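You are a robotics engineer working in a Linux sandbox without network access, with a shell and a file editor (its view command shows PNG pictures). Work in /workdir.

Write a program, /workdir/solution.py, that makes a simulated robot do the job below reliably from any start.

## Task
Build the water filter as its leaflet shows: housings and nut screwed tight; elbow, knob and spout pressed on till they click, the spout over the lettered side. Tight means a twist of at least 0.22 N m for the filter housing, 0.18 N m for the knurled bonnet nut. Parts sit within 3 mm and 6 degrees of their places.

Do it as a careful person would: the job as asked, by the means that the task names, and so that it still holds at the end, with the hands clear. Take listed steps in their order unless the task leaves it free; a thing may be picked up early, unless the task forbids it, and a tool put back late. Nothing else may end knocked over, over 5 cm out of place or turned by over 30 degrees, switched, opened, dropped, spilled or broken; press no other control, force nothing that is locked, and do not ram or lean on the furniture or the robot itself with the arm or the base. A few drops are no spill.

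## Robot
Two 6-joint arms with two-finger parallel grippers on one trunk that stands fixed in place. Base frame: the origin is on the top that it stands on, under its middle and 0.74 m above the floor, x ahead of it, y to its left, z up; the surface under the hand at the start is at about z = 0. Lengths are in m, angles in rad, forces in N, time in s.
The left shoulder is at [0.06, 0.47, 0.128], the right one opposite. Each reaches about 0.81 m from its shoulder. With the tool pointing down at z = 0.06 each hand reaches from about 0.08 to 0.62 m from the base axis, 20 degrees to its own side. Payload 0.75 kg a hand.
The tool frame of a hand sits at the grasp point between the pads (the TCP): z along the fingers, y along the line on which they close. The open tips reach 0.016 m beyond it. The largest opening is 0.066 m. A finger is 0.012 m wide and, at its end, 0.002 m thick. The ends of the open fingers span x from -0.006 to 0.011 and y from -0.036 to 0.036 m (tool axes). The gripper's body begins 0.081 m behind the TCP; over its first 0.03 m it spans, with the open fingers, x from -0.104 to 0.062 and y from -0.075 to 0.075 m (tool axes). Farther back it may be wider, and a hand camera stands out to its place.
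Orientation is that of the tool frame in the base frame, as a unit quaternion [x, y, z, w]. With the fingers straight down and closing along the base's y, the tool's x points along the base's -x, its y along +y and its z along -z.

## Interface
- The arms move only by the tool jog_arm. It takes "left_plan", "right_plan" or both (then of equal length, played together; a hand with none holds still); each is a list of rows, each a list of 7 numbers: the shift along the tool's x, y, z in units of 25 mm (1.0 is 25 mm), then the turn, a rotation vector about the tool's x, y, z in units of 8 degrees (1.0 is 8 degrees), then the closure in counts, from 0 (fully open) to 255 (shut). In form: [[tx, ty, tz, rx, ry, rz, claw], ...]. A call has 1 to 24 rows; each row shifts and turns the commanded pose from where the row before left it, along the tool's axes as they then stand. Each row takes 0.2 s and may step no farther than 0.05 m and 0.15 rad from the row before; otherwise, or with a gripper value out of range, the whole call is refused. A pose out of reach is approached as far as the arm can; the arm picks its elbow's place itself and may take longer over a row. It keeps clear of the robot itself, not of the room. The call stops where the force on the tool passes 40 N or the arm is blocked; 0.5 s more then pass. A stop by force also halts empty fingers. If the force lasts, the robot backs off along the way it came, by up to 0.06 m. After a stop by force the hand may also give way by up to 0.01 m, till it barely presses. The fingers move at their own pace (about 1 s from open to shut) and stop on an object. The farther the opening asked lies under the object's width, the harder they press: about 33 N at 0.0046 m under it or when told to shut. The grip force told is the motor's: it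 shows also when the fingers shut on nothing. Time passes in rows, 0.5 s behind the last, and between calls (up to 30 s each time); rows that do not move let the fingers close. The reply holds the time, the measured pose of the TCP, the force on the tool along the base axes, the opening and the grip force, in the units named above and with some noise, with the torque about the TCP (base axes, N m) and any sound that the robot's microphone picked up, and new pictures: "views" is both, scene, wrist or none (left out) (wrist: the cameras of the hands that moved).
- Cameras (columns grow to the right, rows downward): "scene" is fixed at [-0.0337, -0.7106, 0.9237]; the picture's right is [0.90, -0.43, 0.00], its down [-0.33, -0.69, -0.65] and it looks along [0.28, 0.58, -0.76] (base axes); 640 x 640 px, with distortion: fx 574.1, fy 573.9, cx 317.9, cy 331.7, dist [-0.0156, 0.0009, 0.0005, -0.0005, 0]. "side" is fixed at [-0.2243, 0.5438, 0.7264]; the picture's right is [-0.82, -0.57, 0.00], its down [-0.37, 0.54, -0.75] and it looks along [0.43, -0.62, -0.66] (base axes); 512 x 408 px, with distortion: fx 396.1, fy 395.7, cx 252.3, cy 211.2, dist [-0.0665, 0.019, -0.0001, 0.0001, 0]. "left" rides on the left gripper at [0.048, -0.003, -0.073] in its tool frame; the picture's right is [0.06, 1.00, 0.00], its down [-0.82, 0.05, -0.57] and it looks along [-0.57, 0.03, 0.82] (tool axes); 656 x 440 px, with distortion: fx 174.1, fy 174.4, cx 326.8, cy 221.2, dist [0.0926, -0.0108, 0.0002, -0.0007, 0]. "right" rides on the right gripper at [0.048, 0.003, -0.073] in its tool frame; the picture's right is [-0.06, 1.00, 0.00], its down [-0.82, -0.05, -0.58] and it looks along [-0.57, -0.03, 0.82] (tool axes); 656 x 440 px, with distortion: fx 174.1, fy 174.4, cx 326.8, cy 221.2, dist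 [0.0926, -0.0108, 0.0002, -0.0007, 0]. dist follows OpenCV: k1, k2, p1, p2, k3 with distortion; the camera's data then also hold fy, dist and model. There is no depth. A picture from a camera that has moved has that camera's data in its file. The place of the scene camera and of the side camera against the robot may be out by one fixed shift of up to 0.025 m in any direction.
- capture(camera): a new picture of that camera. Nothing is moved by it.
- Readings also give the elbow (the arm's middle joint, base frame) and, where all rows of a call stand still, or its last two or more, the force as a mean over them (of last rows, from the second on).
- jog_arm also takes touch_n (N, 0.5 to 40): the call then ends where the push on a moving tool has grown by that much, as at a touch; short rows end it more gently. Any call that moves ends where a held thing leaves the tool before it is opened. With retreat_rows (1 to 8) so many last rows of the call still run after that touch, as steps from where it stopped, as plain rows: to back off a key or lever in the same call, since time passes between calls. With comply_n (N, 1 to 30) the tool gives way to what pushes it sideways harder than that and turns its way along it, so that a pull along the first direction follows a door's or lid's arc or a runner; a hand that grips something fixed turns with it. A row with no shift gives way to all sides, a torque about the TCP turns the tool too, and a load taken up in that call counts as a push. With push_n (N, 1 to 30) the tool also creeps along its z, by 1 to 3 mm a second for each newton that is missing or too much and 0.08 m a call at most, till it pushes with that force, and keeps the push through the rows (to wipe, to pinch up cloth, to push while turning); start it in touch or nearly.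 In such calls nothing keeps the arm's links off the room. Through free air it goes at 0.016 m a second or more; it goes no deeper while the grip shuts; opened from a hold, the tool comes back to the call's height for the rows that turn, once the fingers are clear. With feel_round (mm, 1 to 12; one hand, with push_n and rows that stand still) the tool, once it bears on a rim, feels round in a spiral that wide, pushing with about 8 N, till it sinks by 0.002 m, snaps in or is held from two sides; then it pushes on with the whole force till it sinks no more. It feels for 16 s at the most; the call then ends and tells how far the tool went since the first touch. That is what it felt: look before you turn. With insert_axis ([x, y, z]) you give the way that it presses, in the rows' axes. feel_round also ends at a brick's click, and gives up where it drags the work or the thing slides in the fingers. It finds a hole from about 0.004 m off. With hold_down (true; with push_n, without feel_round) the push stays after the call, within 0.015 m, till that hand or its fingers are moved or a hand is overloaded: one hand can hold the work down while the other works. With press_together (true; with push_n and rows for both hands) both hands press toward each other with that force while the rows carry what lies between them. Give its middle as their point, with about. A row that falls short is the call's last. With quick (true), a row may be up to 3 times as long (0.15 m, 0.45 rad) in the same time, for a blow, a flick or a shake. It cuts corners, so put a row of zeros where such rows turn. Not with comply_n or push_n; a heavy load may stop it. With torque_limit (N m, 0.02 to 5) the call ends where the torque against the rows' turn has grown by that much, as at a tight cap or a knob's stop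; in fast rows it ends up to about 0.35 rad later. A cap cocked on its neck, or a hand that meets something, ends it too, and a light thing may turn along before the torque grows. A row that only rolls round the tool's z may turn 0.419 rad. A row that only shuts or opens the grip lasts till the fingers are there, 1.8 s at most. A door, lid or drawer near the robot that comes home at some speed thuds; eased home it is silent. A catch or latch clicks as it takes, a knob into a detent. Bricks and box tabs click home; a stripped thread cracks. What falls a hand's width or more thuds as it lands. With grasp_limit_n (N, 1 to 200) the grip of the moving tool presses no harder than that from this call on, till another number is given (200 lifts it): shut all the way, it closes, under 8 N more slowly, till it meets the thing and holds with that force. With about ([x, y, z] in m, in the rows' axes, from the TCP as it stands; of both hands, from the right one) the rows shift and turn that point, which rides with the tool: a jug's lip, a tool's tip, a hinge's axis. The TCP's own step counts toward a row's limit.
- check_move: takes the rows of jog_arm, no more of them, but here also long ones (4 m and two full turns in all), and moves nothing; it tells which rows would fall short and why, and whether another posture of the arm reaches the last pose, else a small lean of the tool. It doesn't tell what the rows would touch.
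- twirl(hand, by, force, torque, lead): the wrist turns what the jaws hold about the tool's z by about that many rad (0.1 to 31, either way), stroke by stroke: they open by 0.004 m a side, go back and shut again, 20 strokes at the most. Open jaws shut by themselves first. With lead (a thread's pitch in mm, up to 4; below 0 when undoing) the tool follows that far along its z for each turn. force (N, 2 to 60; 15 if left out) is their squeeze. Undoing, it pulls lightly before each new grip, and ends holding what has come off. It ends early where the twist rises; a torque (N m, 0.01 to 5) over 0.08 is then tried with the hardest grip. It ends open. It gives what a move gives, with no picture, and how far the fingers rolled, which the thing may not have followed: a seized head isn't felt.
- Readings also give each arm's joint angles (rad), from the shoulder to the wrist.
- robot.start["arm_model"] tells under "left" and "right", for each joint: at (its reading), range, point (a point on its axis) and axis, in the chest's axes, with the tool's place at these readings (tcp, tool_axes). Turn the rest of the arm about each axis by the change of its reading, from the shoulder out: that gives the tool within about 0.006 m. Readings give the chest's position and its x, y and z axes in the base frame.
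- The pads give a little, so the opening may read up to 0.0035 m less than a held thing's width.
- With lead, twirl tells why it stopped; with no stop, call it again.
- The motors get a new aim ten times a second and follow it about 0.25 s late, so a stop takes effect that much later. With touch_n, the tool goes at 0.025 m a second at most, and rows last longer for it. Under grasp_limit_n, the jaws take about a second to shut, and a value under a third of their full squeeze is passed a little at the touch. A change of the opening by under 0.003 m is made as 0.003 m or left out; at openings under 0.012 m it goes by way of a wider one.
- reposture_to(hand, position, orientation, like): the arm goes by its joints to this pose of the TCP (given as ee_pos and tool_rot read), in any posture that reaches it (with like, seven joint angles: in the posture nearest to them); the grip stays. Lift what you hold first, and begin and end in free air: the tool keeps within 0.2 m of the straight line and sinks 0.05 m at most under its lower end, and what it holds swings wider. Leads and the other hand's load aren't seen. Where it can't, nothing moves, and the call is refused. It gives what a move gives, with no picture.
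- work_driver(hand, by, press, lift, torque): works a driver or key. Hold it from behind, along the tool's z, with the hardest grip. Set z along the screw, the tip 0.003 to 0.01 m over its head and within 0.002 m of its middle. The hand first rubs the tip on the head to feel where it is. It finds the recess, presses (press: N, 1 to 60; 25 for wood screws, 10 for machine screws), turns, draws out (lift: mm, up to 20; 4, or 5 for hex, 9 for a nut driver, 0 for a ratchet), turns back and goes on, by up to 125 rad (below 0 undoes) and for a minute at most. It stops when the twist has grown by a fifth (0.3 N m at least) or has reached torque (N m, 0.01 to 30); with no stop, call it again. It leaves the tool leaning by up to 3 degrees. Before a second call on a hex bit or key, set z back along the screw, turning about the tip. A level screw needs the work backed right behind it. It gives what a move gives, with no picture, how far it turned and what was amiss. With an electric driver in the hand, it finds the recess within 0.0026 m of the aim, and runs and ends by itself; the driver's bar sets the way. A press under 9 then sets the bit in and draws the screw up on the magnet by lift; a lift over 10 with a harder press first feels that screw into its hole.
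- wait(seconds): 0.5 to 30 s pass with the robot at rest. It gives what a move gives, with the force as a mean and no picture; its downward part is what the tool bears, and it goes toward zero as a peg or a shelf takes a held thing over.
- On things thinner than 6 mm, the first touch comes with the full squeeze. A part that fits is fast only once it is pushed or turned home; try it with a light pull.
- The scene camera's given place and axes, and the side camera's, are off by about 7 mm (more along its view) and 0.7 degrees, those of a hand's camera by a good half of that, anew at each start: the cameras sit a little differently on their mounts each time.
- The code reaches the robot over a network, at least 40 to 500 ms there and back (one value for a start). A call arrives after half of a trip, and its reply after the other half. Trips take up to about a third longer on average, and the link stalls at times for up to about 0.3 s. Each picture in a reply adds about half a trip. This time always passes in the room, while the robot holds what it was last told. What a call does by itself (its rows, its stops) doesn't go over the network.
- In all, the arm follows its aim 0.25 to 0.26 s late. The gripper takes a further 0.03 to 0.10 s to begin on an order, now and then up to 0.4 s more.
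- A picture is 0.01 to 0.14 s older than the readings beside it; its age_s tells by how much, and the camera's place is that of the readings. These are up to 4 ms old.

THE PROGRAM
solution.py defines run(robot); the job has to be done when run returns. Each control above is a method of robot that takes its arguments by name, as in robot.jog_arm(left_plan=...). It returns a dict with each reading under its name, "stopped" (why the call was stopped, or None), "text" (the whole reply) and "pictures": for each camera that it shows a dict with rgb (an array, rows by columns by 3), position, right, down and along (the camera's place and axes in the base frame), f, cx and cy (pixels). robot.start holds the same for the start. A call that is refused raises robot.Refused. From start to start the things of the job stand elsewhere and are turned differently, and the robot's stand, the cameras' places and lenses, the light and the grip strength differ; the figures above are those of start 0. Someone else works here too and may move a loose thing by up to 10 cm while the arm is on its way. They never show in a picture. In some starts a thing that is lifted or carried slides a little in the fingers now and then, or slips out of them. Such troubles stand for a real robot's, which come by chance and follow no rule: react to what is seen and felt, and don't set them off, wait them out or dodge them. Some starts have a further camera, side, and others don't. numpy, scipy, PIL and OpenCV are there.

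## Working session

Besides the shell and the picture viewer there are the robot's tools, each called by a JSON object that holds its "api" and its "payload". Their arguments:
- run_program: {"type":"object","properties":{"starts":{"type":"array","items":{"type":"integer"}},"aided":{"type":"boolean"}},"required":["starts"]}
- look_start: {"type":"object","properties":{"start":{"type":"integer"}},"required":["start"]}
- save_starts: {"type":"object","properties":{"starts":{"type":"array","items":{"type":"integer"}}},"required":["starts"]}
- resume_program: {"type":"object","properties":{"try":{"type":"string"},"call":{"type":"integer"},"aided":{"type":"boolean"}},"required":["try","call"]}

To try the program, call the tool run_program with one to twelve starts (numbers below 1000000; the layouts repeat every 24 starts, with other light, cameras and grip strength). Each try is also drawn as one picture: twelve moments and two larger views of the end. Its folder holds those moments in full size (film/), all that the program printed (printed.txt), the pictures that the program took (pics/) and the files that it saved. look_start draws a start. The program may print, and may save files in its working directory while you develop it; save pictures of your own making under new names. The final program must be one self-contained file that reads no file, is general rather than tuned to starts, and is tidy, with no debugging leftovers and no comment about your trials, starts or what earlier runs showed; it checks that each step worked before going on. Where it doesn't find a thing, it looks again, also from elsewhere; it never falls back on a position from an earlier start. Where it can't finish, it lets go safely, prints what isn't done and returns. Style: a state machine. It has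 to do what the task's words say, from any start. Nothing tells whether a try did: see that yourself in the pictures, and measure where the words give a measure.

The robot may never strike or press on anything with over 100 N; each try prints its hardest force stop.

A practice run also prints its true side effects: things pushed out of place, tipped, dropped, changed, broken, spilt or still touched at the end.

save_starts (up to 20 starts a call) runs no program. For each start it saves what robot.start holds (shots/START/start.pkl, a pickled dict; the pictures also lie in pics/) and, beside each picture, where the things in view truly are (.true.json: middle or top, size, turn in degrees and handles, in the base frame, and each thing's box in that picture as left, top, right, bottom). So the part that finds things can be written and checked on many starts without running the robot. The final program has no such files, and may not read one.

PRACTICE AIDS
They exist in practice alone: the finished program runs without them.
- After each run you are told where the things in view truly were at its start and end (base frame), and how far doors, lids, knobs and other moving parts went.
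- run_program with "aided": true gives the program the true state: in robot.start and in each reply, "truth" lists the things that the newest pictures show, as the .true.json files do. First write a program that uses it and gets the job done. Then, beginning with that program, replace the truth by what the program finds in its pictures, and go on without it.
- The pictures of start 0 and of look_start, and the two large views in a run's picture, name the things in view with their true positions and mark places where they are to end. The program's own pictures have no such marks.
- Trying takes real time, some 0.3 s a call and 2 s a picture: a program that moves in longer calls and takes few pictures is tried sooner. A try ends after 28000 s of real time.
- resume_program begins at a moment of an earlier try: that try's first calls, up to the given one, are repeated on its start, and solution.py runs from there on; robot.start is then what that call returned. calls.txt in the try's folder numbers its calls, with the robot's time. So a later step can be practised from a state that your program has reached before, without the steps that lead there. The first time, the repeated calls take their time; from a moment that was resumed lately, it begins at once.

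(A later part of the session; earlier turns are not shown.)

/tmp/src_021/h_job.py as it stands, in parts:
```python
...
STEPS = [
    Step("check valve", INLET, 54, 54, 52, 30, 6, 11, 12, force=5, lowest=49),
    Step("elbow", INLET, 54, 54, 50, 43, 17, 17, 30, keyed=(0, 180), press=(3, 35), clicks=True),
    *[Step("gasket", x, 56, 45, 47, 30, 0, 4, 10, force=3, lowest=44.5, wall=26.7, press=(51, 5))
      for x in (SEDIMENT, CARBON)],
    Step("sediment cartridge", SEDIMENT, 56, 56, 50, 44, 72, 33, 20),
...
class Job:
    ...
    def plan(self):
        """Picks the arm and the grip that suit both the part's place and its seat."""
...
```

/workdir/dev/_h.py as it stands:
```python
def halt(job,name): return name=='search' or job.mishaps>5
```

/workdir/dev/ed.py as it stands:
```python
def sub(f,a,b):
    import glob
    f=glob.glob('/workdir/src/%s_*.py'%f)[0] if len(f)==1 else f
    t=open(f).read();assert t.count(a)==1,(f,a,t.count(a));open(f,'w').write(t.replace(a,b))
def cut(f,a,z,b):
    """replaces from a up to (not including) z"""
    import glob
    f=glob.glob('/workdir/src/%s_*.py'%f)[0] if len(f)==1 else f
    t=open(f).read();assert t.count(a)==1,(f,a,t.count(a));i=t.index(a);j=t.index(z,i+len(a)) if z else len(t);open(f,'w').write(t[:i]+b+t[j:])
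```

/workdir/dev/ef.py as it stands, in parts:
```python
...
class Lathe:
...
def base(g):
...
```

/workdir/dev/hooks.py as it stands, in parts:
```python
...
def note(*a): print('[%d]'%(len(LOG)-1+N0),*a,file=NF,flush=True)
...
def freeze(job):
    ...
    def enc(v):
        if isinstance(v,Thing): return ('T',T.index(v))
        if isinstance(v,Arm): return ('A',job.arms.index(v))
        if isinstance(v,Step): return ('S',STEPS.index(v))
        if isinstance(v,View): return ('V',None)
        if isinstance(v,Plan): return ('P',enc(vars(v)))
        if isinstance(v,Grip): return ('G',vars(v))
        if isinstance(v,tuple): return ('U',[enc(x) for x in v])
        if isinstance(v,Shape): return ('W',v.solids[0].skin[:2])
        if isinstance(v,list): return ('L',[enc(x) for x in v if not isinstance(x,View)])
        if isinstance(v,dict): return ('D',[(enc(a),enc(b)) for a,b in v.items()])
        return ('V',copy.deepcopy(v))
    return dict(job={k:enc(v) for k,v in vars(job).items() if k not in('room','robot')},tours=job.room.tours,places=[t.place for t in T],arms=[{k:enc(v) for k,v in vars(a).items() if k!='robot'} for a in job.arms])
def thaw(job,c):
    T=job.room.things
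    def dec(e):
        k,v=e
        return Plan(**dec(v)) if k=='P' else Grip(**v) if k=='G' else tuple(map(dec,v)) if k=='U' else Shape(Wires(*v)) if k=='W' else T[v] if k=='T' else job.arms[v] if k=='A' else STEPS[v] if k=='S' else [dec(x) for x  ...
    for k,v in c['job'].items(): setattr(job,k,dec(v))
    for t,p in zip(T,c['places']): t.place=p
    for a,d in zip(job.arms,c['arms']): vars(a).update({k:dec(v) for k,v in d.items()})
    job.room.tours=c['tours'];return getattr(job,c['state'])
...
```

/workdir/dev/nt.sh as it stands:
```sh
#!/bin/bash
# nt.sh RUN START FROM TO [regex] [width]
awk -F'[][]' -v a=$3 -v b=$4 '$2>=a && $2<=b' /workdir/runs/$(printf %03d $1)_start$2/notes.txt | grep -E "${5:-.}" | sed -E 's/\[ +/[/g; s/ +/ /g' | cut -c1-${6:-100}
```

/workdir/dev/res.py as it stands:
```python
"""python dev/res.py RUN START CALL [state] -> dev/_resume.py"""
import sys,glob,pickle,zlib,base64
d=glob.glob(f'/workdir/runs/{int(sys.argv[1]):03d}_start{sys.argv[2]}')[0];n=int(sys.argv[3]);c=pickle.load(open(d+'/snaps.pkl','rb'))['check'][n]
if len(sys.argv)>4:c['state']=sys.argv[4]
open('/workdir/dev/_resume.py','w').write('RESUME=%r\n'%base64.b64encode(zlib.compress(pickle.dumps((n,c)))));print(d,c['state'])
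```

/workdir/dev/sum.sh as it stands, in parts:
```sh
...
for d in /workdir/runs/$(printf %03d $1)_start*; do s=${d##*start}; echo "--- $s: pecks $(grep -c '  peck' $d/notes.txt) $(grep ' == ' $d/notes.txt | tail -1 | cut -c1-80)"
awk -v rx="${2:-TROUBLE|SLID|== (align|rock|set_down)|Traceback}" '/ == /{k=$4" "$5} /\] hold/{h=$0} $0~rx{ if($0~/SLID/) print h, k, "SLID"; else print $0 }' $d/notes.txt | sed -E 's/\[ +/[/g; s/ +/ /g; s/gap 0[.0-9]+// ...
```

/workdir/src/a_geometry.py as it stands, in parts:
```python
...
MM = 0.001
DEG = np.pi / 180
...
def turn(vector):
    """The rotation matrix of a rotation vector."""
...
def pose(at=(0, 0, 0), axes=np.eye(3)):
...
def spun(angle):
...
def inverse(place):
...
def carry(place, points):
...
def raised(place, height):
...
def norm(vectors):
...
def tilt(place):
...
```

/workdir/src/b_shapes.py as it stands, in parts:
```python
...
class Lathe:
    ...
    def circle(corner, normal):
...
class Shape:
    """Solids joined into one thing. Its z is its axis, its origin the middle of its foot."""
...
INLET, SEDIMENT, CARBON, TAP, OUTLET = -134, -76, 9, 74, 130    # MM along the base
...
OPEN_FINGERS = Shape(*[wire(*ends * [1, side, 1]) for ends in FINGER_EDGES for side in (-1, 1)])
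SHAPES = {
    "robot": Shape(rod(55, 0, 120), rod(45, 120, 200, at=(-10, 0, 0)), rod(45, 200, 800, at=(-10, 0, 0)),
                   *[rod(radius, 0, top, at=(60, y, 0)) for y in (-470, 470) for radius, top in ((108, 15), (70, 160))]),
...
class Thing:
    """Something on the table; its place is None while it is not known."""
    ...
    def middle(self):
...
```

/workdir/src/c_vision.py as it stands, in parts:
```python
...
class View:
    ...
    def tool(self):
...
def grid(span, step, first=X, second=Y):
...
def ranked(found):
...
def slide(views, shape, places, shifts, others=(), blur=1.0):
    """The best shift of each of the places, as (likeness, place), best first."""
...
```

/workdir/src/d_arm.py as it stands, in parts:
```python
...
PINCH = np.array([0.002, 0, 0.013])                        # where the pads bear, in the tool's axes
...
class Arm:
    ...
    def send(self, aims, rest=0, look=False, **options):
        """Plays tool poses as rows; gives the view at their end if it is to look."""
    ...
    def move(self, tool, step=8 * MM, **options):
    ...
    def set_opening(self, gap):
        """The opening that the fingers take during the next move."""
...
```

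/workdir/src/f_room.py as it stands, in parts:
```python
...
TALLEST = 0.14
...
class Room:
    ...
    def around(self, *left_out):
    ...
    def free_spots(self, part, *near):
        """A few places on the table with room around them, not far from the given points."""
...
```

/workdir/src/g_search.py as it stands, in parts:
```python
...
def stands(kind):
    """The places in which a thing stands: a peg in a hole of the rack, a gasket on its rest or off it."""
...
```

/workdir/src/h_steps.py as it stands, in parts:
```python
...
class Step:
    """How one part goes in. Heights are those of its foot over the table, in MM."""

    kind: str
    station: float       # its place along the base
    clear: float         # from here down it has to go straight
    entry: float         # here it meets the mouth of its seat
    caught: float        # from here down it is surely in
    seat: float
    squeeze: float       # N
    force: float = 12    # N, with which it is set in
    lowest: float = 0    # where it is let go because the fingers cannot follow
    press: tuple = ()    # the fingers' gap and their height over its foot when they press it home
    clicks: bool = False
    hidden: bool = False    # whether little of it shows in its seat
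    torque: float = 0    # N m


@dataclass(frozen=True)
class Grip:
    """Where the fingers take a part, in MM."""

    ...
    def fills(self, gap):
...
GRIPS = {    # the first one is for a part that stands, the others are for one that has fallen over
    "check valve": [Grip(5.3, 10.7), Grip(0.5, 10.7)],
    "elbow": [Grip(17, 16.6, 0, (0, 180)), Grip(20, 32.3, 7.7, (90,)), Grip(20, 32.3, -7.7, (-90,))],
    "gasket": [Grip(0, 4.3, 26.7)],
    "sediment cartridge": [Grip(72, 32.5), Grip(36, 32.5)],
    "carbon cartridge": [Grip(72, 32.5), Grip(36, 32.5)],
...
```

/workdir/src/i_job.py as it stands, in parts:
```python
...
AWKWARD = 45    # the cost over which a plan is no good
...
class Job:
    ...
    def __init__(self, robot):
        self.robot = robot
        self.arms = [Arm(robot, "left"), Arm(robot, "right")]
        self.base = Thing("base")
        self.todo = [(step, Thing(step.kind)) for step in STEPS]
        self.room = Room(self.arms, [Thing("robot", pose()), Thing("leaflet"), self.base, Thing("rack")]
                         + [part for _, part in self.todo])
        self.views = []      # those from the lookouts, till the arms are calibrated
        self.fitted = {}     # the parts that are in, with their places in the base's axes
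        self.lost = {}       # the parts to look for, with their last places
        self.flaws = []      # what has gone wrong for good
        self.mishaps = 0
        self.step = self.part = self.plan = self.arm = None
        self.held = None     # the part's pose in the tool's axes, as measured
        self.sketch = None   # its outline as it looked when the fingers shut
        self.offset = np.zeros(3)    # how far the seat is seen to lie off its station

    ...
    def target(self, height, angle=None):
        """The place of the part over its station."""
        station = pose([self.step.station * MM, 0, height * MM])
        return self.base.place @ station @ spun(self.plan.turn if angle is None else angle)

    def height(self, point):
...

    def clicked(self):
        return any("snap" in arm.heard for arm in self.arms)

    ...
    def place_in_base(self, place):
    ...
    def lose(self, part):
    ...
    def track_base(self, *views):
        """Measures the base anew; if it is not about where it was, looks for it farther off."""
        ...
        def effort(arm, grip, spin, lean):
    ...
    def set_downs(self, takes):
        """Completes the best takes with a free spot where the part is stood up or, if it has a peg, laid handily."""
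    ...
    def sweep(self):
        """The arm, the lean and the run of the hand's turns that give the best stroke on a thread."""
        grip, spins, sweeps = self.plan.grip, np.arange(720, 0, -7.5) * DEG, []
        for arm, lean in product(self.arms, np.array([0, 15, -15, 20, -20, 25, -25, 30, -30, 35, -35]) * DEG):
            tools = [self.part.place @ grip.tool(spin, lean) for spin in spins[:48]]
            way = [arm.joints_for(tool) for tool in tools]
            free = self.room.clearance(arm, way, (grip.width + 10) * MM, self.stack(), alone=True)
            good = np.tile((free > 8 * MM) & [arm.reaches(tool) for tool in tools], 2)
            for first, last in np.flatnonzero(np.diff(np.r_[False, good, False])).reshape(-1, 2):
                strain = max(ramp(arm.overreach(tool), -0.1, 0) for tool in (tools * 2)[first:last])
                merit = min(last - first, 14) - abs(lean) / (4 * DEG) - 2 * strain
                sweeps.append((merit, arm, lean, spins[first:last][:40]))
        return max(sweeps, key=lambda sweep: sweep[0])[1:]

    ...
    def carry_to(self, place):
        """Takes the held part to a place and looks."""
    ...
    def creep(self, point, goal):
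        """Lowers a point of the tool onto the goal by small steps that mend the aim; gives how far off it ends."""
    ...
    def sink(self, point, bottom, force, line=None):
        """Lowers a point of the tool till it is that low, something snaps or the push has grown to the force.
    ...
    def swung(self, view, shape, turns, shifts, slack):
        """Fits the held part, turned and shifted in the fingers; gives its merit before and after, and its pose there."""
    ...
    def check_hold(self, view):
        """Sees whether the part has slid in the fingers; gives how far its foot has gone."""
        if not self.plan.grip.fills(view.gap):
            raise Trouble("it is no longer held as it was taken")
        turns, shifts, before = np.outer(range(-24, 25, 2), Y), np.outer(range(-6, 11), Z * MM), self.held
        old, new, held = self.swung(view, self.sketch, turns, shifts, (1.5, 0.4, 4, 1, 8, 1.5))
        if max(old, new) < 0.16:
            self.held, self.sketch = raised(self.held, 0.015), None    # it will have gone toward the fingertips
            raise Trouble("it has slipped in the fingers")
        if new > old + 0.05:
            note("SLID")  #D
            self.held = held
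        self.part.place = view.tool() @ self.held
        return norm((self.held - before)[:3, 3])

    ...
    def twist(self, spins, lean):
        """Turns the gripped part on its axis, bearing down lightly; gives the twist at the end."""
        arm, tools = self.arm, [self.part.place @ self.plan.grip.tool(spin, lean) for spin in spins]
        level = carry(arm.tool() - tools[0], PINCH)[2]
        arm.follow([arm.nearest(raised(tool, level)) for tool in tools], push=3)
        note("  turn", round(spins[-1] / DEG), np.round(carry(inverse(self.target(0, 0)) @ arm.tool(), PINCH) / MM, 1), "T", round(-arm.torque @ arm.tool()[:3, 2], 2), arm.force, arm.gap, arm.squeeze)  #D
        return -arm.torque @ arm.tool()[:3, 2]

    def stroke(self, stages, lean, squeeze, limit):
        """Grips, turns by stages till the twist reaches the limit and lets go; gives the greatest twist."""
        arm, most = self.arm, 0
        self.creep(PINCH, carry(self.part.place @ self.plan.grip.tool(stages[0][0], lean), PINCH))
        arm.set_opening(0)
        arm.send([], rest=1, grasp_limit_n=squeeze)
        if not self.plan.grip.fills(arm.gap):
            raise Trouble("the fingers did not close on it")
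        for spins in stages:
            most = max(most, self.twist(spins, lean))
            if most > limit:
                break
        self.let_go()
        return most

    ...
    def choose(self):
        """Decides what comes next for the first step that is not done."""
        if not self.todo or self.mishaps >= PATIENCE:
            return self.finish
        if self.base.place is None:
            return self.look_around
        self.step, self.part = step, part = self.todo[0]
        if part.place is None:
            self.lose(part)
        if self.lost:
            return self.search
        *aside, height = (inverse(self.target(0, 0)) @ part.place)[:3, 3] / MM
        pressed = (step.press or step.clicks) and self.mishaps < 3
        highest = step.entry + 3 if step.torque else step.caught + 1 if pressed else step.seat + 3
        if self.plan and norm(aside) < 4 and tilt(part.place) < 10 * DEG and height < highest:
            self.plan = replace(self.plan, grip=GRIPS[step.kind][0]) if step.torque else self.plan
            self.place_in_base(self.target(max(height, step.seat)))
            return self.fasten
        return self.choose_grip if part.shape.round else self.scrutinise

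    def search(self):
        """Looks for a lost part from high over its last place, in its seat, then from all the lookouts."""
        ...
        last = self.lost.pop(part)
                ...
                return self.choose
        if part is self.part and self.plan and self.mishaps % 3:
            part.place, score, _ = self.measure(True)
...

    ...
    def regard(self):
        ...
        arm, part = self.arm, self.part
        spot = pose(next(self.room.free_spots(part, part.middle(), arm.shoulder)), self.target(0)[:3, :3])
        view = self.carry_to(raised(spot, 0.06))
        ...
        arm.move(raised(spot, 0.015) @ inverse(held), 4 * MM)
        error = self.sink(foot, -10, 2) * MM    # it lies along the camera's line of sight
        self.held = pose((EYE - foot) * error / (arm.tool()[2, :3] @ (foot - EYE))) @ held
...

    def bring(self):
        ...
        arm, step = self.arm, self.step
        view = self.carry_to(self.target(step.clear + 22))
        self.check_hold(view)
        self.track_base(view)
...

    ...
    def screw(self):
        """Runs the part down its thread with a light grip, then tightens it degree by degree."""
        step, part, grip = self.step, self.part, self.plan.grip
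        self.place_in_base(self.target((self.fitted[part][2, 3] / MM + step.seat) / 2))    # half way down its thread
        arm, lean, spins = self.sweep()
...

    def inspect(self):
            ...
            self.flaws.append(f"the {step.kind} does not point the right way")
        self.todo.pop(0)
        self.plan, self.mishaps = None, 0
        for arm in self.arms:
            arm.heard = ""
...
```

{"api": "resume_program", "payload": {"try": "037_start108", "call": 952, "aided": true}}

```text
start 108: the program ran to its end; ended at 1629 s after 15 calls; force stops 0; side effects: none; picture: runs/042_start108/film.png
truly, at the start (base frame, m): filter base middle [0.18, -0.042, 0.028], turned -79.0 degrees; green check valve middle [0.048, 0.157, 0.006], turned -60.0 degrees; red gasket middle [0.112, 0.324, 0.014], turned -60.0 degrees; pleated sediment cartridge middle [0.234, 0.188, 0.043], turned -91.0 degrees; cartridge stopper middle [0.226, -0.398, 0.024], turned -90.0 degrees; red gasket middle [0.158, 0.244, 0.014], turned -60.0 degrees; carbon cartridge middle [0.354, 0.167, 0.043], turned -86.0 degrees; cartridge stopper middle [0.225, -0.448, 0.024], turned -90.0 degrees; brass valve core middle [0.092, -0.36, 0.023], turned -64.0 degrees; spout collar middle [0.025, -0.217, 0.008], turned -66.0 degrees; inlet elbow middle [0.226, -0.33, 0.029], turned -90.0 degrees; filter housing middle [0.365, 0.065, 0.065], turned -113.0 degrees; filter housing middle [0.408, 0.291, 0.065], turned -124.0 degrees; knurled bonnet nut middle [0.272, -0.249, 0.007], turned -113.0 degrees; blue tap knob middle [0.345, -0.292, 0.012], turned -107.0 degrees; gooseneck spout middle [0.199, -0.506, 0.072], turned -91.0 degrees
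truly, at the end (base frame, m): filter base middle [0.18, -0.042, 0.028], turned -79.0 degrees; red gasket middle [0.165, 0.033, 0.033], turned -172.0 degrees; pleated sediment cartridge middle [0.166, 0.033, 0.087], turned 160.0 degrees; cartridge stopper middle [0.182, -0.05, 0.131], turned -94.0 degrees; red gasket middle [0.181, -0.051, 0.032], turned 6.0 degrees; carbon cartridge middle [0.182, -0.05, 0.087], turned -105.0 degrees; cartridge stopper middle [0.166, 0.033, 0.131], turned 86.0 degrees; brass valve core middle [0.194, -0.114, 0.053], turned -174.0 degrees; spout collar middle [0.205, -0.169, 0.038], turned 162.0 degrees; inlet elbow middle [0.153, 0.097, 0.061], turned -78.0 degrees; filter housing middle [0.182, -0.051, 0.1], turned -170.0 degrees; filter housing middle [0.165, 0.033, 0.1], turned 109.0 degrees; knurled bonnet nut middle [0.194, -0.115, 0.05], turned -106.0 degrees; blue tap knob middle [0.194, -0.114, 0.078], turned -50.0 degrees; gooseneck spout middle [0.322, -0.01, 0.011], turned 139.0 degrees; gasket rest middle [0.13, 0.286, 0.006], turned -64.0 degrees
spout, bring: it has slipped in the fingers
```

```bash
cd /workdir && dev/nt.sh 42 108 952 1100 . 150 | grep -vE "SAID|CHECK|base moved|travel" | head -70
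```

```text
[952] == bring spout t 1601.1 real 4 cpu 0 MB 102
[954] hold [1.2 0.1 2.2 -0.1 14. 0.4] [-0.07 -0.04] gap 0.01
[954] TROUBLE it has slipped in the fingers
[954] == recover spout t 1602.7 real 9 cpu 1 MB 144
[956] == regard spout t 1605.3 real 11 cpu 1 MB 144
[958] hold [2.4 0. 10. 0.7 16.4 1.3] [-0.01 0.4 ] gap 0.01
[958] == set_down spout t 1607.9 real 19 cpu 5 MB 155
[961] TRUE down [5.1 151.8 46. ] [0.004, 0.089] yaw 122.0 tilt 93 | mine [130.7 -26.8 112.2] 0 | base [0.18, -0.042] -79.0
[962] sink [-84.9 174.5 6.4] 0.1 [3. 1.2 5.4] [-0.25 0.16 0.33]
[963] sink [-86.3 174.2 5.8] 0.1 [-0.1 -1.1 5.9] [-0.22 0.2 0.29]
[964] sink [-87.8 174.2 4.9] 0.1 [3.1 3.4 5.9] [-0.17 0.19 0.28]
[965] sink [-88.1 174.1 4.6] 0.1 [-4. -3.8 7. ] [-0.14 0.16 0.22]
[967] == choose spout t 1628.9 real 41 cpu 5 MB 155
[967] == search spout t 1628.9 real 41 cpu 5 MB 155
```

```bash
cd /workdir/dev && export OMP_NUM_THREADS=1 OPENBLAS_NUM_THREADS=1 && python - <<'E'
from ed import *
cut('i','''        spot = pose(next(self.room.free_spots(part, part.middle(), arm.shoulder))''','''        error = self.sink(foot, -10, 2)''','''        spots = [pose(spot, self.target(0)[:3, :3] @ turn(Z * angle * DEG))
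                 for spot in self.room.free_spots(part, part.middle(), arm.shoulder) for angle in range(0, 360, 45)]

        def handiest(held):
            return ranked((-self.room.effort(arm, spot @ inverse(held), 0.06, arm.gap, part), spot) for spot in spots)[0]

        view = self.carry_to(raised(handiest(self.held)[1], 0.05))
        turns, shifts = np.outer(range(-48, 49, 3), Y), grid(21 * MM, 1.5 * MM, X, Z)
        _, merit, held = self.swung(view, part.shape, turns, shifts, (6, 0.4, 12, 2, 40, 4))
        ease, spot = handiest(held)
        if merit < 0.2 or ease < -AWKWARD:
            self.plan = next(self.set_downs([self.plan]))
            return self.set_down
        self.held, foot = held, held[:3, 3]
        self.carry_to(raised(spot, 0.025))
        arm.move(raised(spot, 0.012) @ inverse(held), 4 * MM)
''')
sub('i','''self.sink(foot, -10, 2) * MM''','''self.sink(foot, -12, 2) * MM''')
sub('i','''            self.held, self.sketch = raised(self.held, 0.015), None    # it will have gone toward the fingertips
''','''            self.held, self.sketch = inverse(view.tool()) @ raised(view.tool() @ self.held, -0.015), None
''')
E
cd .. && python build.py dev dev/_resume.py dev/_h.py
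```

```text
2207 lines
```

{"api": "resume_program", "payload": {"try": "037_start108", "call": 952, "aided": true}}

```text
start 108: the program ran to its end; ended at 1781 s after 74 calls; force stops 0; side effects: none; picture: runs/043_start108/film.png
truly, at the start (base frame, m): filter base middle [0.18, -0.042, 0.028], turned -79.0 degrees; green check valve middle [0.048, 0.157, 0.006], turned -60.0 degrees; red gasket middle [0.112, 0.324, 0.014], turned -60.0 degrees; pleated sediment cartridge middle [0.234, 0.188, 0.043], turned -91.0 degrees; cartridge stopper middle [0.226, -0.398, 0.024], turned -90.0 degrees; red gasket middle [0.158, 0.244, 0.014], turned -60.0 degrees; carbon cartridge middle [0.354, 0.167, 0.043], turned -86.0 degrees; cartridge stopper middle [0.225, -0.448, 0.024], turned -90.0 degrees; brass valve core middle [0.092, -0.36, 0.023], turned -64.0 degrees; spout collar middle [0.025, -0.217, 0.008], turned -66.0 degrees; inlet elbow middle [0.226, -0.33, 0.029], turned -90.0 degrees; filter housing middle [0.365, 0.065, 0.065], turned -113.0 degrees; filter housing middle [0.408, 0.291, 0.065], turned -124.0 degrees; knurled bonnet nut middle [0.272, -0.249, 0.007], turned -113.0 degrees; blue tap knob middle [0.345, -0.292, 0.012], turned -107.0 degrees; gooseneck spout middle [0.199, -0.506, 0.072], turned -91.0 degrees
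truly, at the end (base frame, m): filter base middle [0.18, -0.042, 0.028], turned -79.0 degrees; red gasket middle [0.165, 0.033, 0.033], turned -172.0 degrees; pleated sediment cartridge middle [0.166, 0.033, 0.087], turned 160.0 degrees; cartridge stopper middle [0.182, -0.05, 0.131], turned -94.0 degrees; red gasket middle [0.181, -0.051, 0.032], turned 6.0 degrees; carbon cartridge middle [0.182, -0.05, 0.087], turned -105.0 degrees; cartridge stopper middle [0.166, 0.033, 0.131], turned 86.0 degrees; spout collar middle [0.205, -0.169, 0.038], turned 162.0 degrees; inlet elbow middle [0.153, 0.097, 0.061], turned -78.0 degrees; filter housing middle [0.181, -0.051, 0.1], turned -170.0 degrees; filter housing middle [0.165, 0.033, 0.1], turned 109.0 degrees; knurled bonnet nut middle [0.194, -0.115, 0.05], turned -106.0 degrees; blue tap knob middle [0.194, -0.114, 0.078], turned -50.0 degrees; gooseneck spout middle [0.183, -0.173, 0.096], turned -80.0 degrees; fittings rack middle [0.225, -0.413, 0.011], turned -91.0 degrees; water filter leaflet middle [0.498, -0.422, 0.133], turned -87.0 degrees
spout, bring: it has slipped in the fingers
The filter is built.
```

```bash
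cd /workdir && dev/nt.sh 43 108 952 1100 . 130 | grep -vE "SAID|CHECK|base moved|travel" | head -90
```

```text
[952] == bring spout t 1601.1 real 4 cpu 1 MB 102
[954] hold [1.2 0.1 4.2 0.1 11.5 0.4] [-0.06 -0.04] gap 0.01
[954] TROUBLE it has slipped in the fingers
[954] == recover spout t 1602.7 real 9 cpu 1 MB 144
[956] == regard spout t 1605.4 real 12 cpu 1 MB 144
[962] hold [1.3 0.1 5. 0.2 18.4 1.5] [0.06 0.42] gap 0.01
[965] sink [-224.1 223.8 5.2] 0.1 [-0.1 -1.3 3.8] [-0.38 0.12 0.02]
[966] sink [-225.5 223.5 1.9] 0.1 [0.4 1.3 3.7] [-0.38 0.12 0.02]
[967] sink [-226.2 223.8 -2.1] 0.1 [1.4 4.5 3.7] [-0.33 0.1 0.03]
[968] sink [-225.3 225. -4.6] 0.1 [0.8 1.8 4.1] [-0.36 0.14 0.04]
[969] sink [-226.6 225. -5.2] 0.1 [-2. -3.3 5. ] [-0.37 0.17 0.05]
[970] sink [-227.7 225.9 -5.2] 0.1 [-2.7 -3.3 5.3] [-0.35 0.23 0.05]
[970] TRUE regard [-107.4 238.9 86. ] [0.02, 0.153] yaw 221.0 tilt 3 | mine [0.2 173.3 101.6] 18 | base [0.18, -0.042] -79.0
[971] == bring spout t 1625.5 real 37 cpu 2 MB 154
[975] hold [-0.5 -0.1 2.2 1.1 1.5 -0.3] [0.35 0.38] gap 0.01
[975] TRUE over [128.4 -26. 132. ] [0.065, 0.2] yaw -4.0 tilt 5 | mine [129.6 -21. 135.4] 1 | base [0.18, -0.042] -79.0
[977] hold [-1. 0. 4. 0.5 4. 0.3] [0.3 0.29] gap 0.01
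[977] TRUE near [126.6 -24.6 118. ] [0.05, 0.186] yaw -5.0 tilt 6 | mine [128.6 -19.4 122. ] 1 | base [0.18, -0.042] -79.0
[977] == insert spout t 1638.1 real 54 cpu 4 MB 176
[977] creep [-1.6 -2. -10.3]
[978] creep [0.1 -0.5 -4.9]
[979] creep [0. -0.7 -0.2]
[979] sink [-0.7 0.1 48.2] 0.1 [1.5 1.6 4.5] [-0.16 0.33 0.04]
[980] sink [-0.2 -0.1 45.5] 0.1 [0.7 1.8 4.8] [-0.29 0.2 0.12]
[981] sink [-0.1 0.5 42.9] 0.1 [-0.3 0.9 3.9] [-0.29 0.29 0.16]
[982] hold [-1.4 -0.1 2.6 0.6 3.2 0.1] [0.34 0.33] gap 0.01
[982] sink [-0.1 0.5 42.9] 0.1 [1.6 0.4 4.7] [-0.29 0.25 0.1 ]
[983] sink [-0.3 1.5 38.1] 0.1 [0.5 0.4 4.4] [-0.25 0.32 0.06]
[984] sink [-0.1 2.2 37. ] 0.1 [1.4 1.1 5. ] [-0.29 0.33 0.04]
[985] hold [-1.3 -0. 1.7 1. 1.1 0.1] [0.33 0.34] gap 0.01
[985] end 35.5 [0.9 1.5 4.6] [-0.27 0.31 0.1 ]
[985] == release spout t 1646.8 real 80 cpu 5 MB 197
[988] TRUE free [128.8 -24. 97. ] [0.032, 0.163] yaw -3.0 tilt 2 | mine [130. -20.8 99.4] 0 | base [0.18, -0.042] -79.0
[988] == fasten spout t 1652.8 real 90 cpu 5 MB 201
[988] == sight spout t 1652.8 real 90 cpu 5 MB 201
[998] INSPECT spout 0.48 [-0.8 0.4 -0.1 1.4 0.2 -4.1] at seat 0.42
[998] TRUE after [128.8 -24. 97. ] [0.032, 0.163] yaw -3.0 tilt 2 | mine [130. -20.8 95.9] 0 | base [0.18, -0.042] -79.0
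[998] == choose_grip spout t 1674.9 real 139 cpu 36 MB 234
[1000] PLAN spout right -0.2 leeway 16.0 tips 41 lean -20 yaws -164 -160 rest False
[1000] == approach spout t None real 161 cpu 37 MB 234
[1002] part moved [0.6 2.3 -0.1 2.8 1.9 -14.3] [0.475]
[1002] TRUE hover [128.8 -24. 97. ] [0.032, 0.163] yaw -3.0 tilt 2 | mine [128.5 -19.7 95.2] 2 | base [0.18, -0.042] -79.0
[1004] creep [0.7 0.8 -8.7]
[1005] creep [0.3 0.8 -2.8]
[1006] creep [0.1 0.4 -0.5]
[1007] part moved [0.2 -0.5 -0. -3.3 -7.7 23.6] [0.485]
[1007] TRUE at [128.8 -24. 97. ] [0.032, 0.163] yaw -3.0 tilt 2 | mine [128.6 -20.1 95.2] 2 | base [0.18, -0.042] -79.0
[1007] creep [-0.3 0.4 -0.5]
[1007] == grasp spout t 1714.5 real 169 cpu 37 MB 235
[1008] gap 0.01
[1008] pinch [1.6 -0.3 13.4] gap 0.01
[1008] TRUE shut [129. -23. 97.] [0.032, 0.163] yaw -5.0 tilt 2 | mine [128.9 -20.1 95.2] 2 | base [0.18, -0.042] -79.0
[1008] == push_home spout t 1716.3 real 174 cpu 37 MB 235
[1009] sink [-0.8 0.5 32. ] 0.1 [-4.6 -8.1 -1.2] [0.35 -0.12 -0.1 ]
[1010] sink [-1.2 0.9 31.1] 0.1 [4.1 4. 16.8] [-0.36 0.24 0.1 ]
[1011] sink [-1.7 1.5 30.3] 0.1 [2.4 2.4 14.3] [-0.34 0.22 0.04]
[1011] == release spout t 1719.3 real 188 cpu 37 MB 235
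[1014] TRUE free [129.2 -22.1 96. ] [0.032, 0.161] yaw -1.0 tilt 0 | mine [130. -20.8 95.9] 1 | base [0.18, -0.042] -79.0
[1014] == fasten spout t 1725.5 real 196 cpu 38 MB 238
[1014] == inspect spout t 1725.5 real 196 cpu 38 MB 238
[1024] INSPECT spout 0.46 [-0.9 -0.2 -0.7 -0.8 0.5 -1.5] at seat 0.43
[1024] TRUE after [129.2 -22.1 96. ] [0.032, 0.161] yaw -1.0 tilt 0 | mine [130. -20.8 95.9] 1 | base [0.18, -0.042] -79.0
[1024] == choose spout t 1747.4 real 250 cpu 72 MB 249
[1024] == finish spout t 1747.4 real 250 cpu 72 MB 249
```

```bash
cd /workdir/dev && export OMP_NUM_THREADS=1 OPENBLAS_NUM_THREADS=1 && python - <<'E'
from ed import *
sub('b','''SHAPES = {
''','''STOPPER_TOP = Lathe([(0, 85), (12.6, 85), (12.6, 87.1), (6.2, 87.1), (6.1, 98), (0, 98)], "grey")    # on a cartridge
SHAPES = {
''')
sub('i','''        self.todo = [(step, Thing(step.kind)) for step in STEPS]
''','''        self.steps = [(step, Thing(step.kind)) for step in STEPS]
        self.todo = list(self.steps)
''')
sub('i','''        self.flaws = []      # what has gone wrong for good
        self.mishaps = 0
''','''        self.tried = set()   # the parts that have been brought to their seats
        self.flaws = []      # what has gone wrong for good
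        self.mishaps = 0     # in this step
        self.setbacks = 0    # how often a finished step has come undone
''')
sub('i','''        station = pose([self.step.station * MM, 0, height * MM])
        return self.base.place @ station @ spun(self.plan.turn if angle is None else angle)
''','''        if angle is None:
            angle = self.plan.turn if self.plan else 0
        return self.base.place @ pose([self.step.station * MM, 0, height * MM]) @ spun(angle)
''')
sub('i','''    def clicked(self):''','''    def bare_cartridges(self):
        """The cartridges that are in with no housing over them, each with its stopper."""
        columns = [[part for step, part in self.steps if step.station == station] for station in (SEDIMENT, CARBON)]
        return [(cartridge, stopper) for _, cartridge, stopper, housing in columns
                if cartridge in self.fitted and housing not in self.tried]

    def clicked(self):''')
sub('i','''        if self.lost:
            return self.search
''','''        if self.lost:
            return self.review if self.mishaps and self.setbacks < 4 and self.bare_cartridges() else self.search
''')
sub('i','''        if self.plan and norm(aside) < 4 and tilt(part.place) < 10 * DEG and height < highest:
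            self.plan = replace(self.plan, grip=GRIPS[step.kind][0]) if step.torque else self.plan
''','''        if part in self.tried and norm(aside) < 4 and tilt(part.place) < 10 * DEG and height < highest:
''')
sub('i','''    def search(self):''','''    def review(self):
        """Sees that the bare cartridges are still on; one that is not has its steps taken up again."""
        views = self.room.circle(carry(self.base.place, X * (SEDIMENT + CARBON) / 2 * MM), 0.2, TALLEST)
        self.track_base(*views)
        for part, stopper in self.bare_cartridges():
            score, _ = slide(views, part.shape, [part.place], grid(4 * MM, MM), self.room.around(part))[0]
            note("REVIEW", part.kind, round(score, 2))  #D
            if score < 0.16:
                self.lose(part)
                if stopper in self.tried:    # it will have stayed in the cartridge
                    self.lose(stopper)
                    del self.lost[stopper]
                    part.shape = Shape(*part.shape.solids, STOPPER_TOP)
                self.todo = [entry for entry in self.steps if entry in self.todo or entry[1] in (part, stopper)]
                self.plan, self.mishaps, self.setbacks = None, 0, self.setbacks + 1
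        return self.search if self.mishaps else self.choose

    def search(self):''')
sub('i','''        if part is self.part and self.plan and self.mishaps % 3:''','''        if part is self.part and part in self.tried and self.mishaps not in (3, 6):''')
sub('i','''        grip, spins, sweeps = self.plan.grip, np''','''        grip, spins, sweeps = self.step.grip(), np''')
sub('i','''        arm, tools = self.arm, [self.part.place @ self.plan.grip.tool''','''        arm, tools = self.arm, [self.part.place @ self.step.grip().tool''')
sub('i','''        arm, most = self.arm, 0
        self.creep(PINCH, carry(self.part.place @ self.plan.grip.tool(stages[0][0], lean), PINCH))
        arm.set_opening(0)
        arm.send([], rest=1, grasp_limit_n=squeeze)
        if not self.plan.grip.fills(arm.gap):''','''        arm, grip, most = self.arm, self.step.grip(), 0
        self.creep(PINCH, carry(self.part.place @ grip.tool(stages[0][0], lean), PINCH))
        arm.set_opening(0)
        arm.send([], rest=1, grasp_limit_n=squeeze)
        if not grip.fills(arm.gap):''')
sub('i','''self.step, self.part, self.plan.grip
        self.place_in_base(self.target((self''','''self.step, self.part, self.step.grip()
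        self.place_in_base(self.target((self''')
sub('h','''    torque: float = 0    # N m
''','''    torque: float = 0    # N m

    def grip(self):
        """How the part is held while it stands."""
        return GRIPS[self.kind][0]
''')
sub('i','''        view = self.carry_to(self.target(step.clear + 22))
''','''        self.tried.add(self.part)
        view = self.carry_to(self.target(step.clear + 22))
''')
sub('i','''        self.todo.pop(0)
        self.plan, self.mishaps = None, 0
''','''        self.todo.pop(0)
        self.plan, self.mishaps, part.shape = None, 0, SHAPES[part.kind]
''')
E
cd .. && grep -n "self.plan" src/i_job.py | cut -c1-140 && cat > dev/_h.py <<'E'
def halt(job,name): return job.mishaps>5 or name=='choose_grip' and job.step.kind=='housing'
E
python dev/res.py 37 113 426 && sed -i 's/^def thaw(job,c):/def thaw(job,c):\n    if "tried" not in c["job"]: job.tried={p for _,p in job.steps[:len(job.steps)-len(c["job"]["todo"][1])+1]}/; s/        if isinstance(v,tuple): return/        if isinstance(v,set): return ("E",[enc(x) for x in v])\n&/; s/return Plan(\*\*dec(v)) if k==.P. else/& set(map(dec,v)) if k=="E" else/' dev/hooks.py && python build.py dev dev/_resume.py dev/_h.py
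```

```text
28:        self.step = self.part = self.plan = self.arm = None
54:            angle = self.plan.turn if self.plan else 0
62:        if self.held is None or self.part.shape.round or self.plan.rest is not None:
223:            self.plan = best
362:        if not self.plan.grip.fills(view.gap):
469:                self.plan, self.mishaps, self.setbacks = None, 0, self.setbacks + 1
513:        arm, part, grip, hold = self.arm, self.part, self.plan.grip, self.plan.hold()
545:        if not self.plan.grip.fills(arm.gap):
548:        note("pinch", np.round(carry(self.held @ self.plan.hold(), PINCH) / MM, 1), "gap", arm.gap)  #D
549:        self.held[1, 3] -= carry(self.held @ self.plan.hold(), PINCH)[1]
556:        if part in self.fitted and self.plan.rest is None:
560:        return self.bring if self.plan.rest is None else self.set_down
564:        arm, rest, hull = self.arm, self.plan.rest, self.part.shape.hull
566:        if self.sketch and self.plan.grip.fills(view.gap):
592:            self.plan = next(self.set_downs([self.plan]))
734:        self.plan, self.mishaps, part.shape = None, 0, SHAPES[part.kind]
748:                firm = self.plan.grip.fills(self.arm.gap) and self.plan.rest is None
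751:                self.plan = next(self.set_downs([self.plan]))
/workdir/runs/037_start113 recover
2241 lines
```

{"api": "resume_program", "payload": {"try": "037_start113", "call": 426, "aided": true}}

```text
start 113: the program ran to its end; ended at 1749 s after 356 calls; force stops 0; side effects: none; picture: runs/044_start113/film.png
truly, at the start (base frame, m): filter base middle [0.185, -0.038, 0.028], turned -98.0 degrees; green check valve middle [0.194, 0.149, 0.006], turned -110.0 degrees; red gasket middle [0.001, 0.189, 0.014], turned -61.0 degrees; pleated sediment cartridge middle [0.175, 0.208, 0.043], turned -82.0 degrees; cartridge stopper middle [0.227, -0.35, 0.024], turned -90.0 degrees; red gasket middle [0.045, 0.109, 0.014], turned -61.0 degrees; carbon cartridge middle [0.24, 0.266, 0.043], turned -88.0 degrees; cartridge stopper middle [0.227, -0.4, 0.024], turned -90.0 degrees; brass valve core middle [0.039, -0.211, 0.023], turned -116.0 degrees; spout collar middle [0.147, -0.256, 0.008], turned -106.0 degrees; inlet elbow middle [0.227, -0.282, 0.029], turned -90.0 degrees; filter housing middle [0.327, 0.177, 0.065], turned -106.0 degrees; filter housing middle [0.458, 0.235, 0.065], turned -70.0 degrees; knurled bonnet nut middle [0.335, -0.212, 0.007], turned -62.0 degrees; blue tap knob middle [0.323, -0.343, 0.012], turned -65.0 degrees; gooseneck spout middle [0.205, -0.454, 0.072], turned -92.0 degrees
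truly, at the end (base frame, m): filter base middle [0.185, -0.038, 0.028], turned -98.0 degrees; red gasket middle [0.183, -0.048, 0.033], turned -10.0 degrees; pleated sediment cartridge middle [0.197, 0.036, 0.087], turned 97.0 degrees; cartridge stopper middle [0.184, -0.047, 0.131], turned -147.0 degrees; red gasket middle [0.197, 0.037, 0.033], turned 169.0 degrees; carbon cartridge middle [0.184, -0.047, 0.087], turned -99.0 degrees; cartridge stopper middle [0.197, 0.037, 0.131], turned 150.0 degrees; brass valve core middle [0.039, -0.211, 0.023], turned -116.0 degrees; spout collar middle [0.147, -0.256, 0.008], turned -106.0 degrees; inlet elbow middle [0.206, 0.102, 0.061], turned -98.0 degrees; filter housing middle [0.327, 0.177, 0.065], turned -106.0 degrees; filter housing middle [0.458, 0.235, 0.065], turned -70.0 degrees; knurled bonnet nut middle [0.335, -0.212, 0.007], turned -62.0 degrees; blue tap knob middle [0.323, -0.343, 0.012], turned -65.0 degrees; gooseneck spout middle [0.204, -0.455, 0.072], turned -92.0 degrees; gasket rest middle [0.023, 0.152, 0.006], turned -62.0 degrees
```

```bash
cd /workdir; dev/nt.sh 44 113 426 900 "REVIEW|STUDY|PLAN|TROUBLE|INSPECT|== (search|set_down|press)|pressed" 130; dev/nt.sh 38 113 1100 1200 "collar|part moved" 130 | head; for s in 103 108; do grep -B6 -m1 "SAID.*stop" runs/037_start$s/notes.txt | sed -E 's/\[ +/[/g; s/ +/ /g' | cut -c1-150; done
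```

```text
[443] REVIEW sediment cartridge 0.03
[443] REVIEW carbon cartridge 0.05
[443] == search sediment cartridge t 894.3 real 31 cpu 2 MB 167
[463] STUDY sediment cartridge 0.6 (array([83., 84., 17.]), 90)
[463] == search sediment cartridge t 946.7 real 83 cpu 10 MB 247
[479] STUDY carbon cartridge 0.61 (array([71., -50., 16.]), 90)
[489] PLAN sediment cartridge left 1.4 leeway 16.0 tips 36 lean 52 yaws -89 -135 rest (array([140., 240., 0.]), 0)
[499] == set_down sediment cartridge t 1036.4 real 190 cpu 39 MB 255
[509] == search sediment cartridge t 1057.1 real 222 cpu 41 MB 255
[530] STUDY sediment cartridge 0.48 (array([141., 239., 49.]), 0)
[532] PLAN sediment cartridge left -0.8 leeway 16.0 tips 72 lean 0 yaws -75 -8 rest False
[570] INSPECT sediment cartridge 0.51 [-0.7 -0.9 -0. -0.1 -0.1 0. ] at seat 0.5
[575] PLAN carbon cartridge right 18.6 leeway 16.0 tips 36 lean -98 yaws 118 45 rest (array([319., -61., 10.]), 38)
[584] == set_down carbon cartridge t 1262.0 real 471 cpu 112 MB 263
[612] REVIEW sediment cartridge 0.41
[612] == search carbon cartridge t 1314.4 real 526 cpu 115 MB 267
[633] STUDY carbon cartridge 0.54 (array([360., -9., 16.]), 90)
[637] PLAN carbon cartridge left 2.0 leeway 16.0 tips 36 lean -45 yaws 48 -90 rest (array([340., -40., 0.]), 0)
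[647] == set_down carbon cartridge t 1429.8 real 678 cpu 167 MB 279
[672] REVIEW sediment cartridge 0.42
[672] == search carbon cartridge t 1480.0 real 756 cpu 169 MB 279
[692] STUDY carbon cartridge 0.49 (array([339., -37., 49.]), 0)
[694] PLAN carbon cartridge right -0.5 leeway 16.0 tips 72 lean 0 yaws -135 -8 rest False
[729] INSPECT carbon cartridge 0.51 [0.4 -0.2 0. 0.3 -0.2 -0. ] at seat 0.52
[729] == search stopper t 1642.3 real 1008 cpu 231 MB 279
[740] INSPECT stopper 0.41 [1.6 0.1 0.6 -0.7 -0.9 -0.3] at seat 0.4
[740] == press stopper t 1667.6 real 1036 cpu 233 MB 279
[754] pressed 119.5 [4.2 -13.1 35.2]
[756] INSPECT stopper 0.4 [0.6 0.2 5.2 -1.1 -0.1 -0.8] at seat 0.25
[756] == search stopper t 1696.8 real 1096 cpu 235 MB 279
[767] INSPECT stopper 0.41 [0.3 0.1 0.3 -0.8 -0.1 -0.2] at seat 0.39
[767] == press stopper t 1721.5 real 1128 cpu 237 MB 279
[780] pressed 120.4 [4.4 13.7 34.9]
[782] INSPECT stopper 0.44 [1.1 0.3 2.4 -0.3 0.4 -0. ] at seat 0.44
[275] sink [0.7 1.2 43. ] 4.1 [0.1 0.8 12.6] [-0.38 0.05 0.03]
[276] sink [0.7 1.2 42.9] 8.1 [0. 0. 15.2] [-0.29 0.17 0.02]
[277] sink [0.8 1.2 42.8] 12.1 [-0.8 -3.6 17.7] [0.16 -0.2 0.04]
[278] sink [0.8 1.1 42.6] 16.1 [1. 5.6 26.5] [-0.49 0.22 -0.04]
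[279] sink [1. 1.1 42.4] 20.1 [0.2 -0.2 25.9] [0.09 -0.12 0.05]
[280] sink [3.1 0. 35. ] 24.1 [0.9 3. 20.9] [-0.1 0.31 -0.02]
[281] SAID stops so far: 1, the hardest at 45 N | stopped in row 1 (right hand): the force on the tool passed its limit at 45 N (the readings are from
[267] sink [0.7 0. 35.2] 8.1 [0.9 -4.1 15.7] [0.36 0.04 0.04]
[268] sink [0.7 0. 35.1] 8.1 [1. 1.1 17.8] [0.48 -0.02 0. ]
[269] sink [0.8 -0.1 35.1] 12.1 [-2. 12.1 16.2] [-0.1 -0.2 0. ]
[270] sink [0.8 -0. 35. ] 16.1 [0.8 2.5 22.1] [0.28 0.28 0.02]
[271] sink [0.8 -0. 35. ] 20.1 [0.2 1. 26. ] [0.14 0.12 -0.04]
[272] sink [0.8 -0.1 35. ] 24.1 [-0.6 2.9 29. ] [0.01 0.04 -0.04]
[273] SAID stops so far: 1, the hardest at 40 N | stopped in row 1 (left hand): the force on the tool passed its limit at 40 N (the readings are from 
```

```bash
cd /workdir && n=$(grep "TROUBLE" runs/037_start115/notes.txt | head -1 | sed -E 's/\[([0-9]+)\].*/\1/'); grep TROUBLE runs/037_start115/notes.txt; n=$(grep "TROUBLE it does not go in" runs/037_start115/notes.txt | head -1 | sed -E 's/\[([0-9]+)\].*/\1/'); dev/nt.sh 37 115 $((n-45)) $((n+50)) . 110 | grep -vE "SAID|CHECK" | awk '/peck/{c++; if(c%3) next} {print}'
```

```text
[520] TROUBLE it does not go in
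[476] PLAN housing left 1.5 leeway 16.0 tips 119 lean -20 yaws -30 -125 rest False
[476] == approach housing t None real 1946 cpu 303 MB 296
[477] travel 10 margin 11 ends [58. 34.]
[478] part moved [0.3 -1.4 -0. 1.5 0.2 0. ] [0.499]
[478] watch housing 0.58
[480] creep [-1.3 -1. -8.7]
[481] creep [-0.7 -0.8 -2.7]
[482] creep [-0.1 -0.5 0. ]
[483] part moved [-0.2 0.4 0. 1.8 1.4 -0. ] [0.484]
[483] creep [-0.2 -0.4 0.2]
[483] == grasp housing t 794.6 real 1954 cpu 303 MB 296
[484] gap 0.0366
[484] pinch [1.8 -0.3 12.5] gap 0.0366
[485] == bring housing t 797.8 real 1958 cpu 303 MB 296
[486] travel 21 margin 0 ends [26. 20.]
[487] hold [2. 0.2 5.2 0.4 -0.6 -0.3] [0.31 0.6 ] gap 0.0366
[487] SLID
[487] base moved [-3.4 0.3 1.5 -1.4 -1.2 -5.2] [0.751]
[488] creep [0.3 -0.1 -3.3]
[489] creep [-0.7 -1.1 -0.4]
[491] hold [0.3 0.1 0. -0.3 -0. 0.2] [0.65 0.63] gap 0.0366
[491] base moved [-1.8 -0.8 0.1 0.6 -2.2 4.9] [0.65]
[491] == insert housing t 809.7 real 1974 cpu 305 MB 296
[491] creep [-2.7 0. -8.8]
[492] creep [-1.2 -0.7 -1.9]
[493] creep [0.9 1.1 -1.2]
[493] sink [1.1 -0.8 47.1] 0.1 [0.5 -0.4 -1.3] [-0.25 0.01 0.07]
[494] sink [0.2 -0.9 46.1] 0.1 [2.4 -8.8 4.3] [0.32 0.13 -0.1 ]
[495] sink [-0.9 -0.9 43.6] 0.1 [1.9 -10.7 3. ] [0.31 0.11 -0.09]
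[496] sink [-0.3 -0.4 43.2] 0.1 [3.8 -14.7 7.8] [0.49 0.33 -0.19]
[499] peck [1.6 -1.2 46. ] [2.2 -0.1 43. ] [2.5 -11. 4.8]
[502] peck [-1.3 0.6 46. ] [-1.1 -0.2 43.4] [4.7 -14.5 8.2]
[505] peck [2.6 -1.8 46. ] [2.1 -1.2 43. ] [3.1 -7.6 5.3]
[508] peck [-0.7 1.9 46. ] [-0.2 1.6 43.3] [4.3 -13.5 9.5]
[511] peck [-0.9 -1.7 46. ] [-0.2 -1.9 43.3] [2.8 -13.2 8.9]
[514] peck [-1.7 -1.2 46. ] [-0.4 -0.7 43.1] [3.6 -13.2 9.2]
[517] peck [-2.2 -0.8 46. ] [-1.8 0.1 43. ] [3.6 -12.5 7.2]
[520] peck [-1.9 -1.5 46. ] [-1.1 -1. 42.8] [3.9 -12.4 8.4]
[520] TROUBLE it does not go in
[520] == recover housing t 854.9 real 2058 cpu 306 MB 296
[522] == bring housing t 859.8 real 2065 cpu 306 MB 296
[523] travel 1 margin 10 ends [11. 20.]
[524] hold [0.4 0. -0.3 0. 0.1 0.1] [0.68 0.67] gap 0.0366
[524] base moved [1.4 0.8 0.6 -1.8 -0.7 -2.8] [0.746]
[525] creep [-0.9 -0.6 -8.6]
[526] creep [0.2 -1. -2.8]
[527] creep [-1.1 0.5 0.5]
[529] hold [0.2 0.1 -0. 0.1 0.2 -0.1] [0.71 0.69] gap 0.0366
[529] base moved [-0.7 -1. -0.7 0.8 -2.4 1.7] [0.715]
[529] == insert housing t 868.8 real 2077 cpu 307 MB 296
[529] creep [-0.4 0.5 -8.5]
[530] creep [-0.4 0.5 -2.4]
[531] creep [1.1 0. 3.3]
[531] sink [0.1 -1.1 42.7] 0.1 [2.3 -12.4 0.4] [0.13 -0.01 -0.04]
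[532] sink [1.3 -1.2 42.8] 0.1 [1.8 -5.3 1.4] [0.31 0.2 -0.05]
[535] peck [0.1 0.3 46. ] [1. 1.9 43.5] [2.6 -6.6 4. ]
[538] peck [-0.1 -0.2 46. ] [0.2 -0.5 42.6] [1.9 -9.3 3.8]
[541] peck [-0.5 1.3 46. ] [-0.1 1.7 42.7] [2.1 -8.4 3.1]
[544] peck [0.6 -2.2 46. ] [1.8 -1.5 44.2] [2.4 -6.5 3.8]
[547] peck [3.5 -1.1 46. ] [5.5 -0.4 39.9] [2.2 -9.4 -0.6]
[547] sink [5.5 -0.4 39.9] 0.1 [2.2 -9.4 -0.6] [0.43 0.37 -0.12]
[548] hold [-0.7 0. 0.6 0.3 1.4 -0.3] [0.64 0.68] gap 0.0366
[549] sink [3.8 -0.1 39.9] 0.1 [-1.4 4. -4.6] [-0.56 -0.07 0.1 ]
[550] sink [5.7 -0.5 39.6] 0.1 [2.6 -6.7 4.9] [0.49 0.19 -0.09]
[551] sink [6.3 -1. 39.6] 4.1 [3. -8.2 6.9] [0.4 0.03 -0.08]
[552] sink [6.4 -1. 39.5] 8.1 [2. -5.6 9.3] [0.44 0.08 -0.1 ]
[552] end 39.6 [2. -5.6 9.3] [0.44 0.08 -0.1 ]
[552] == release housing t 901.6 real 2125 cpu 308 MB 296
[555] base moved [1.3 -0.4 -0.8 -0.4 0.6 5.2] [0.633]
[555] == fasten housing t 905.4 real 2130 cpu 308 MB 296
[555] == screw housing t 905.4 real 2130 cpu 308 MB 296
[555] SWEEP right 0.0 30
[556] travel 23 margin 15 ends [33. 58.]
[558] travel 19 margin 2 ends [58. 11.]
[559] base moved [1.1 0.8 -0.8 0.7 2.2 -2.1] [0.646]
[560] creep [0.9 0.1 -7.4]
[561] creep [1. 0.2 -2.3]
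[562] creep [0.6 0.4 -0.6]
[564] turn 540 [-0.4 0.2 159.2] T 0.06 [0.9 3.4 -2. ] 0.037 18.3
[565] turn 495 [-0.2 1. 158.8] T 0.04 [3.1 19.8 4.7] 0.037 17.9
[566] turn 450 [0.8 1.4 158.2] T 0.05 [2.9 14.1 3.3] 0.037 18.0
[567] turn 405 [1.7 1.2 157.9] T 0.05 [2. 7.5 -1.7] 0.037 17.3
[568] turn 368 [2.2 0.3 157.5] T 0.05 [-0.5 -2.5 -0.3] 0.037 17.5
```

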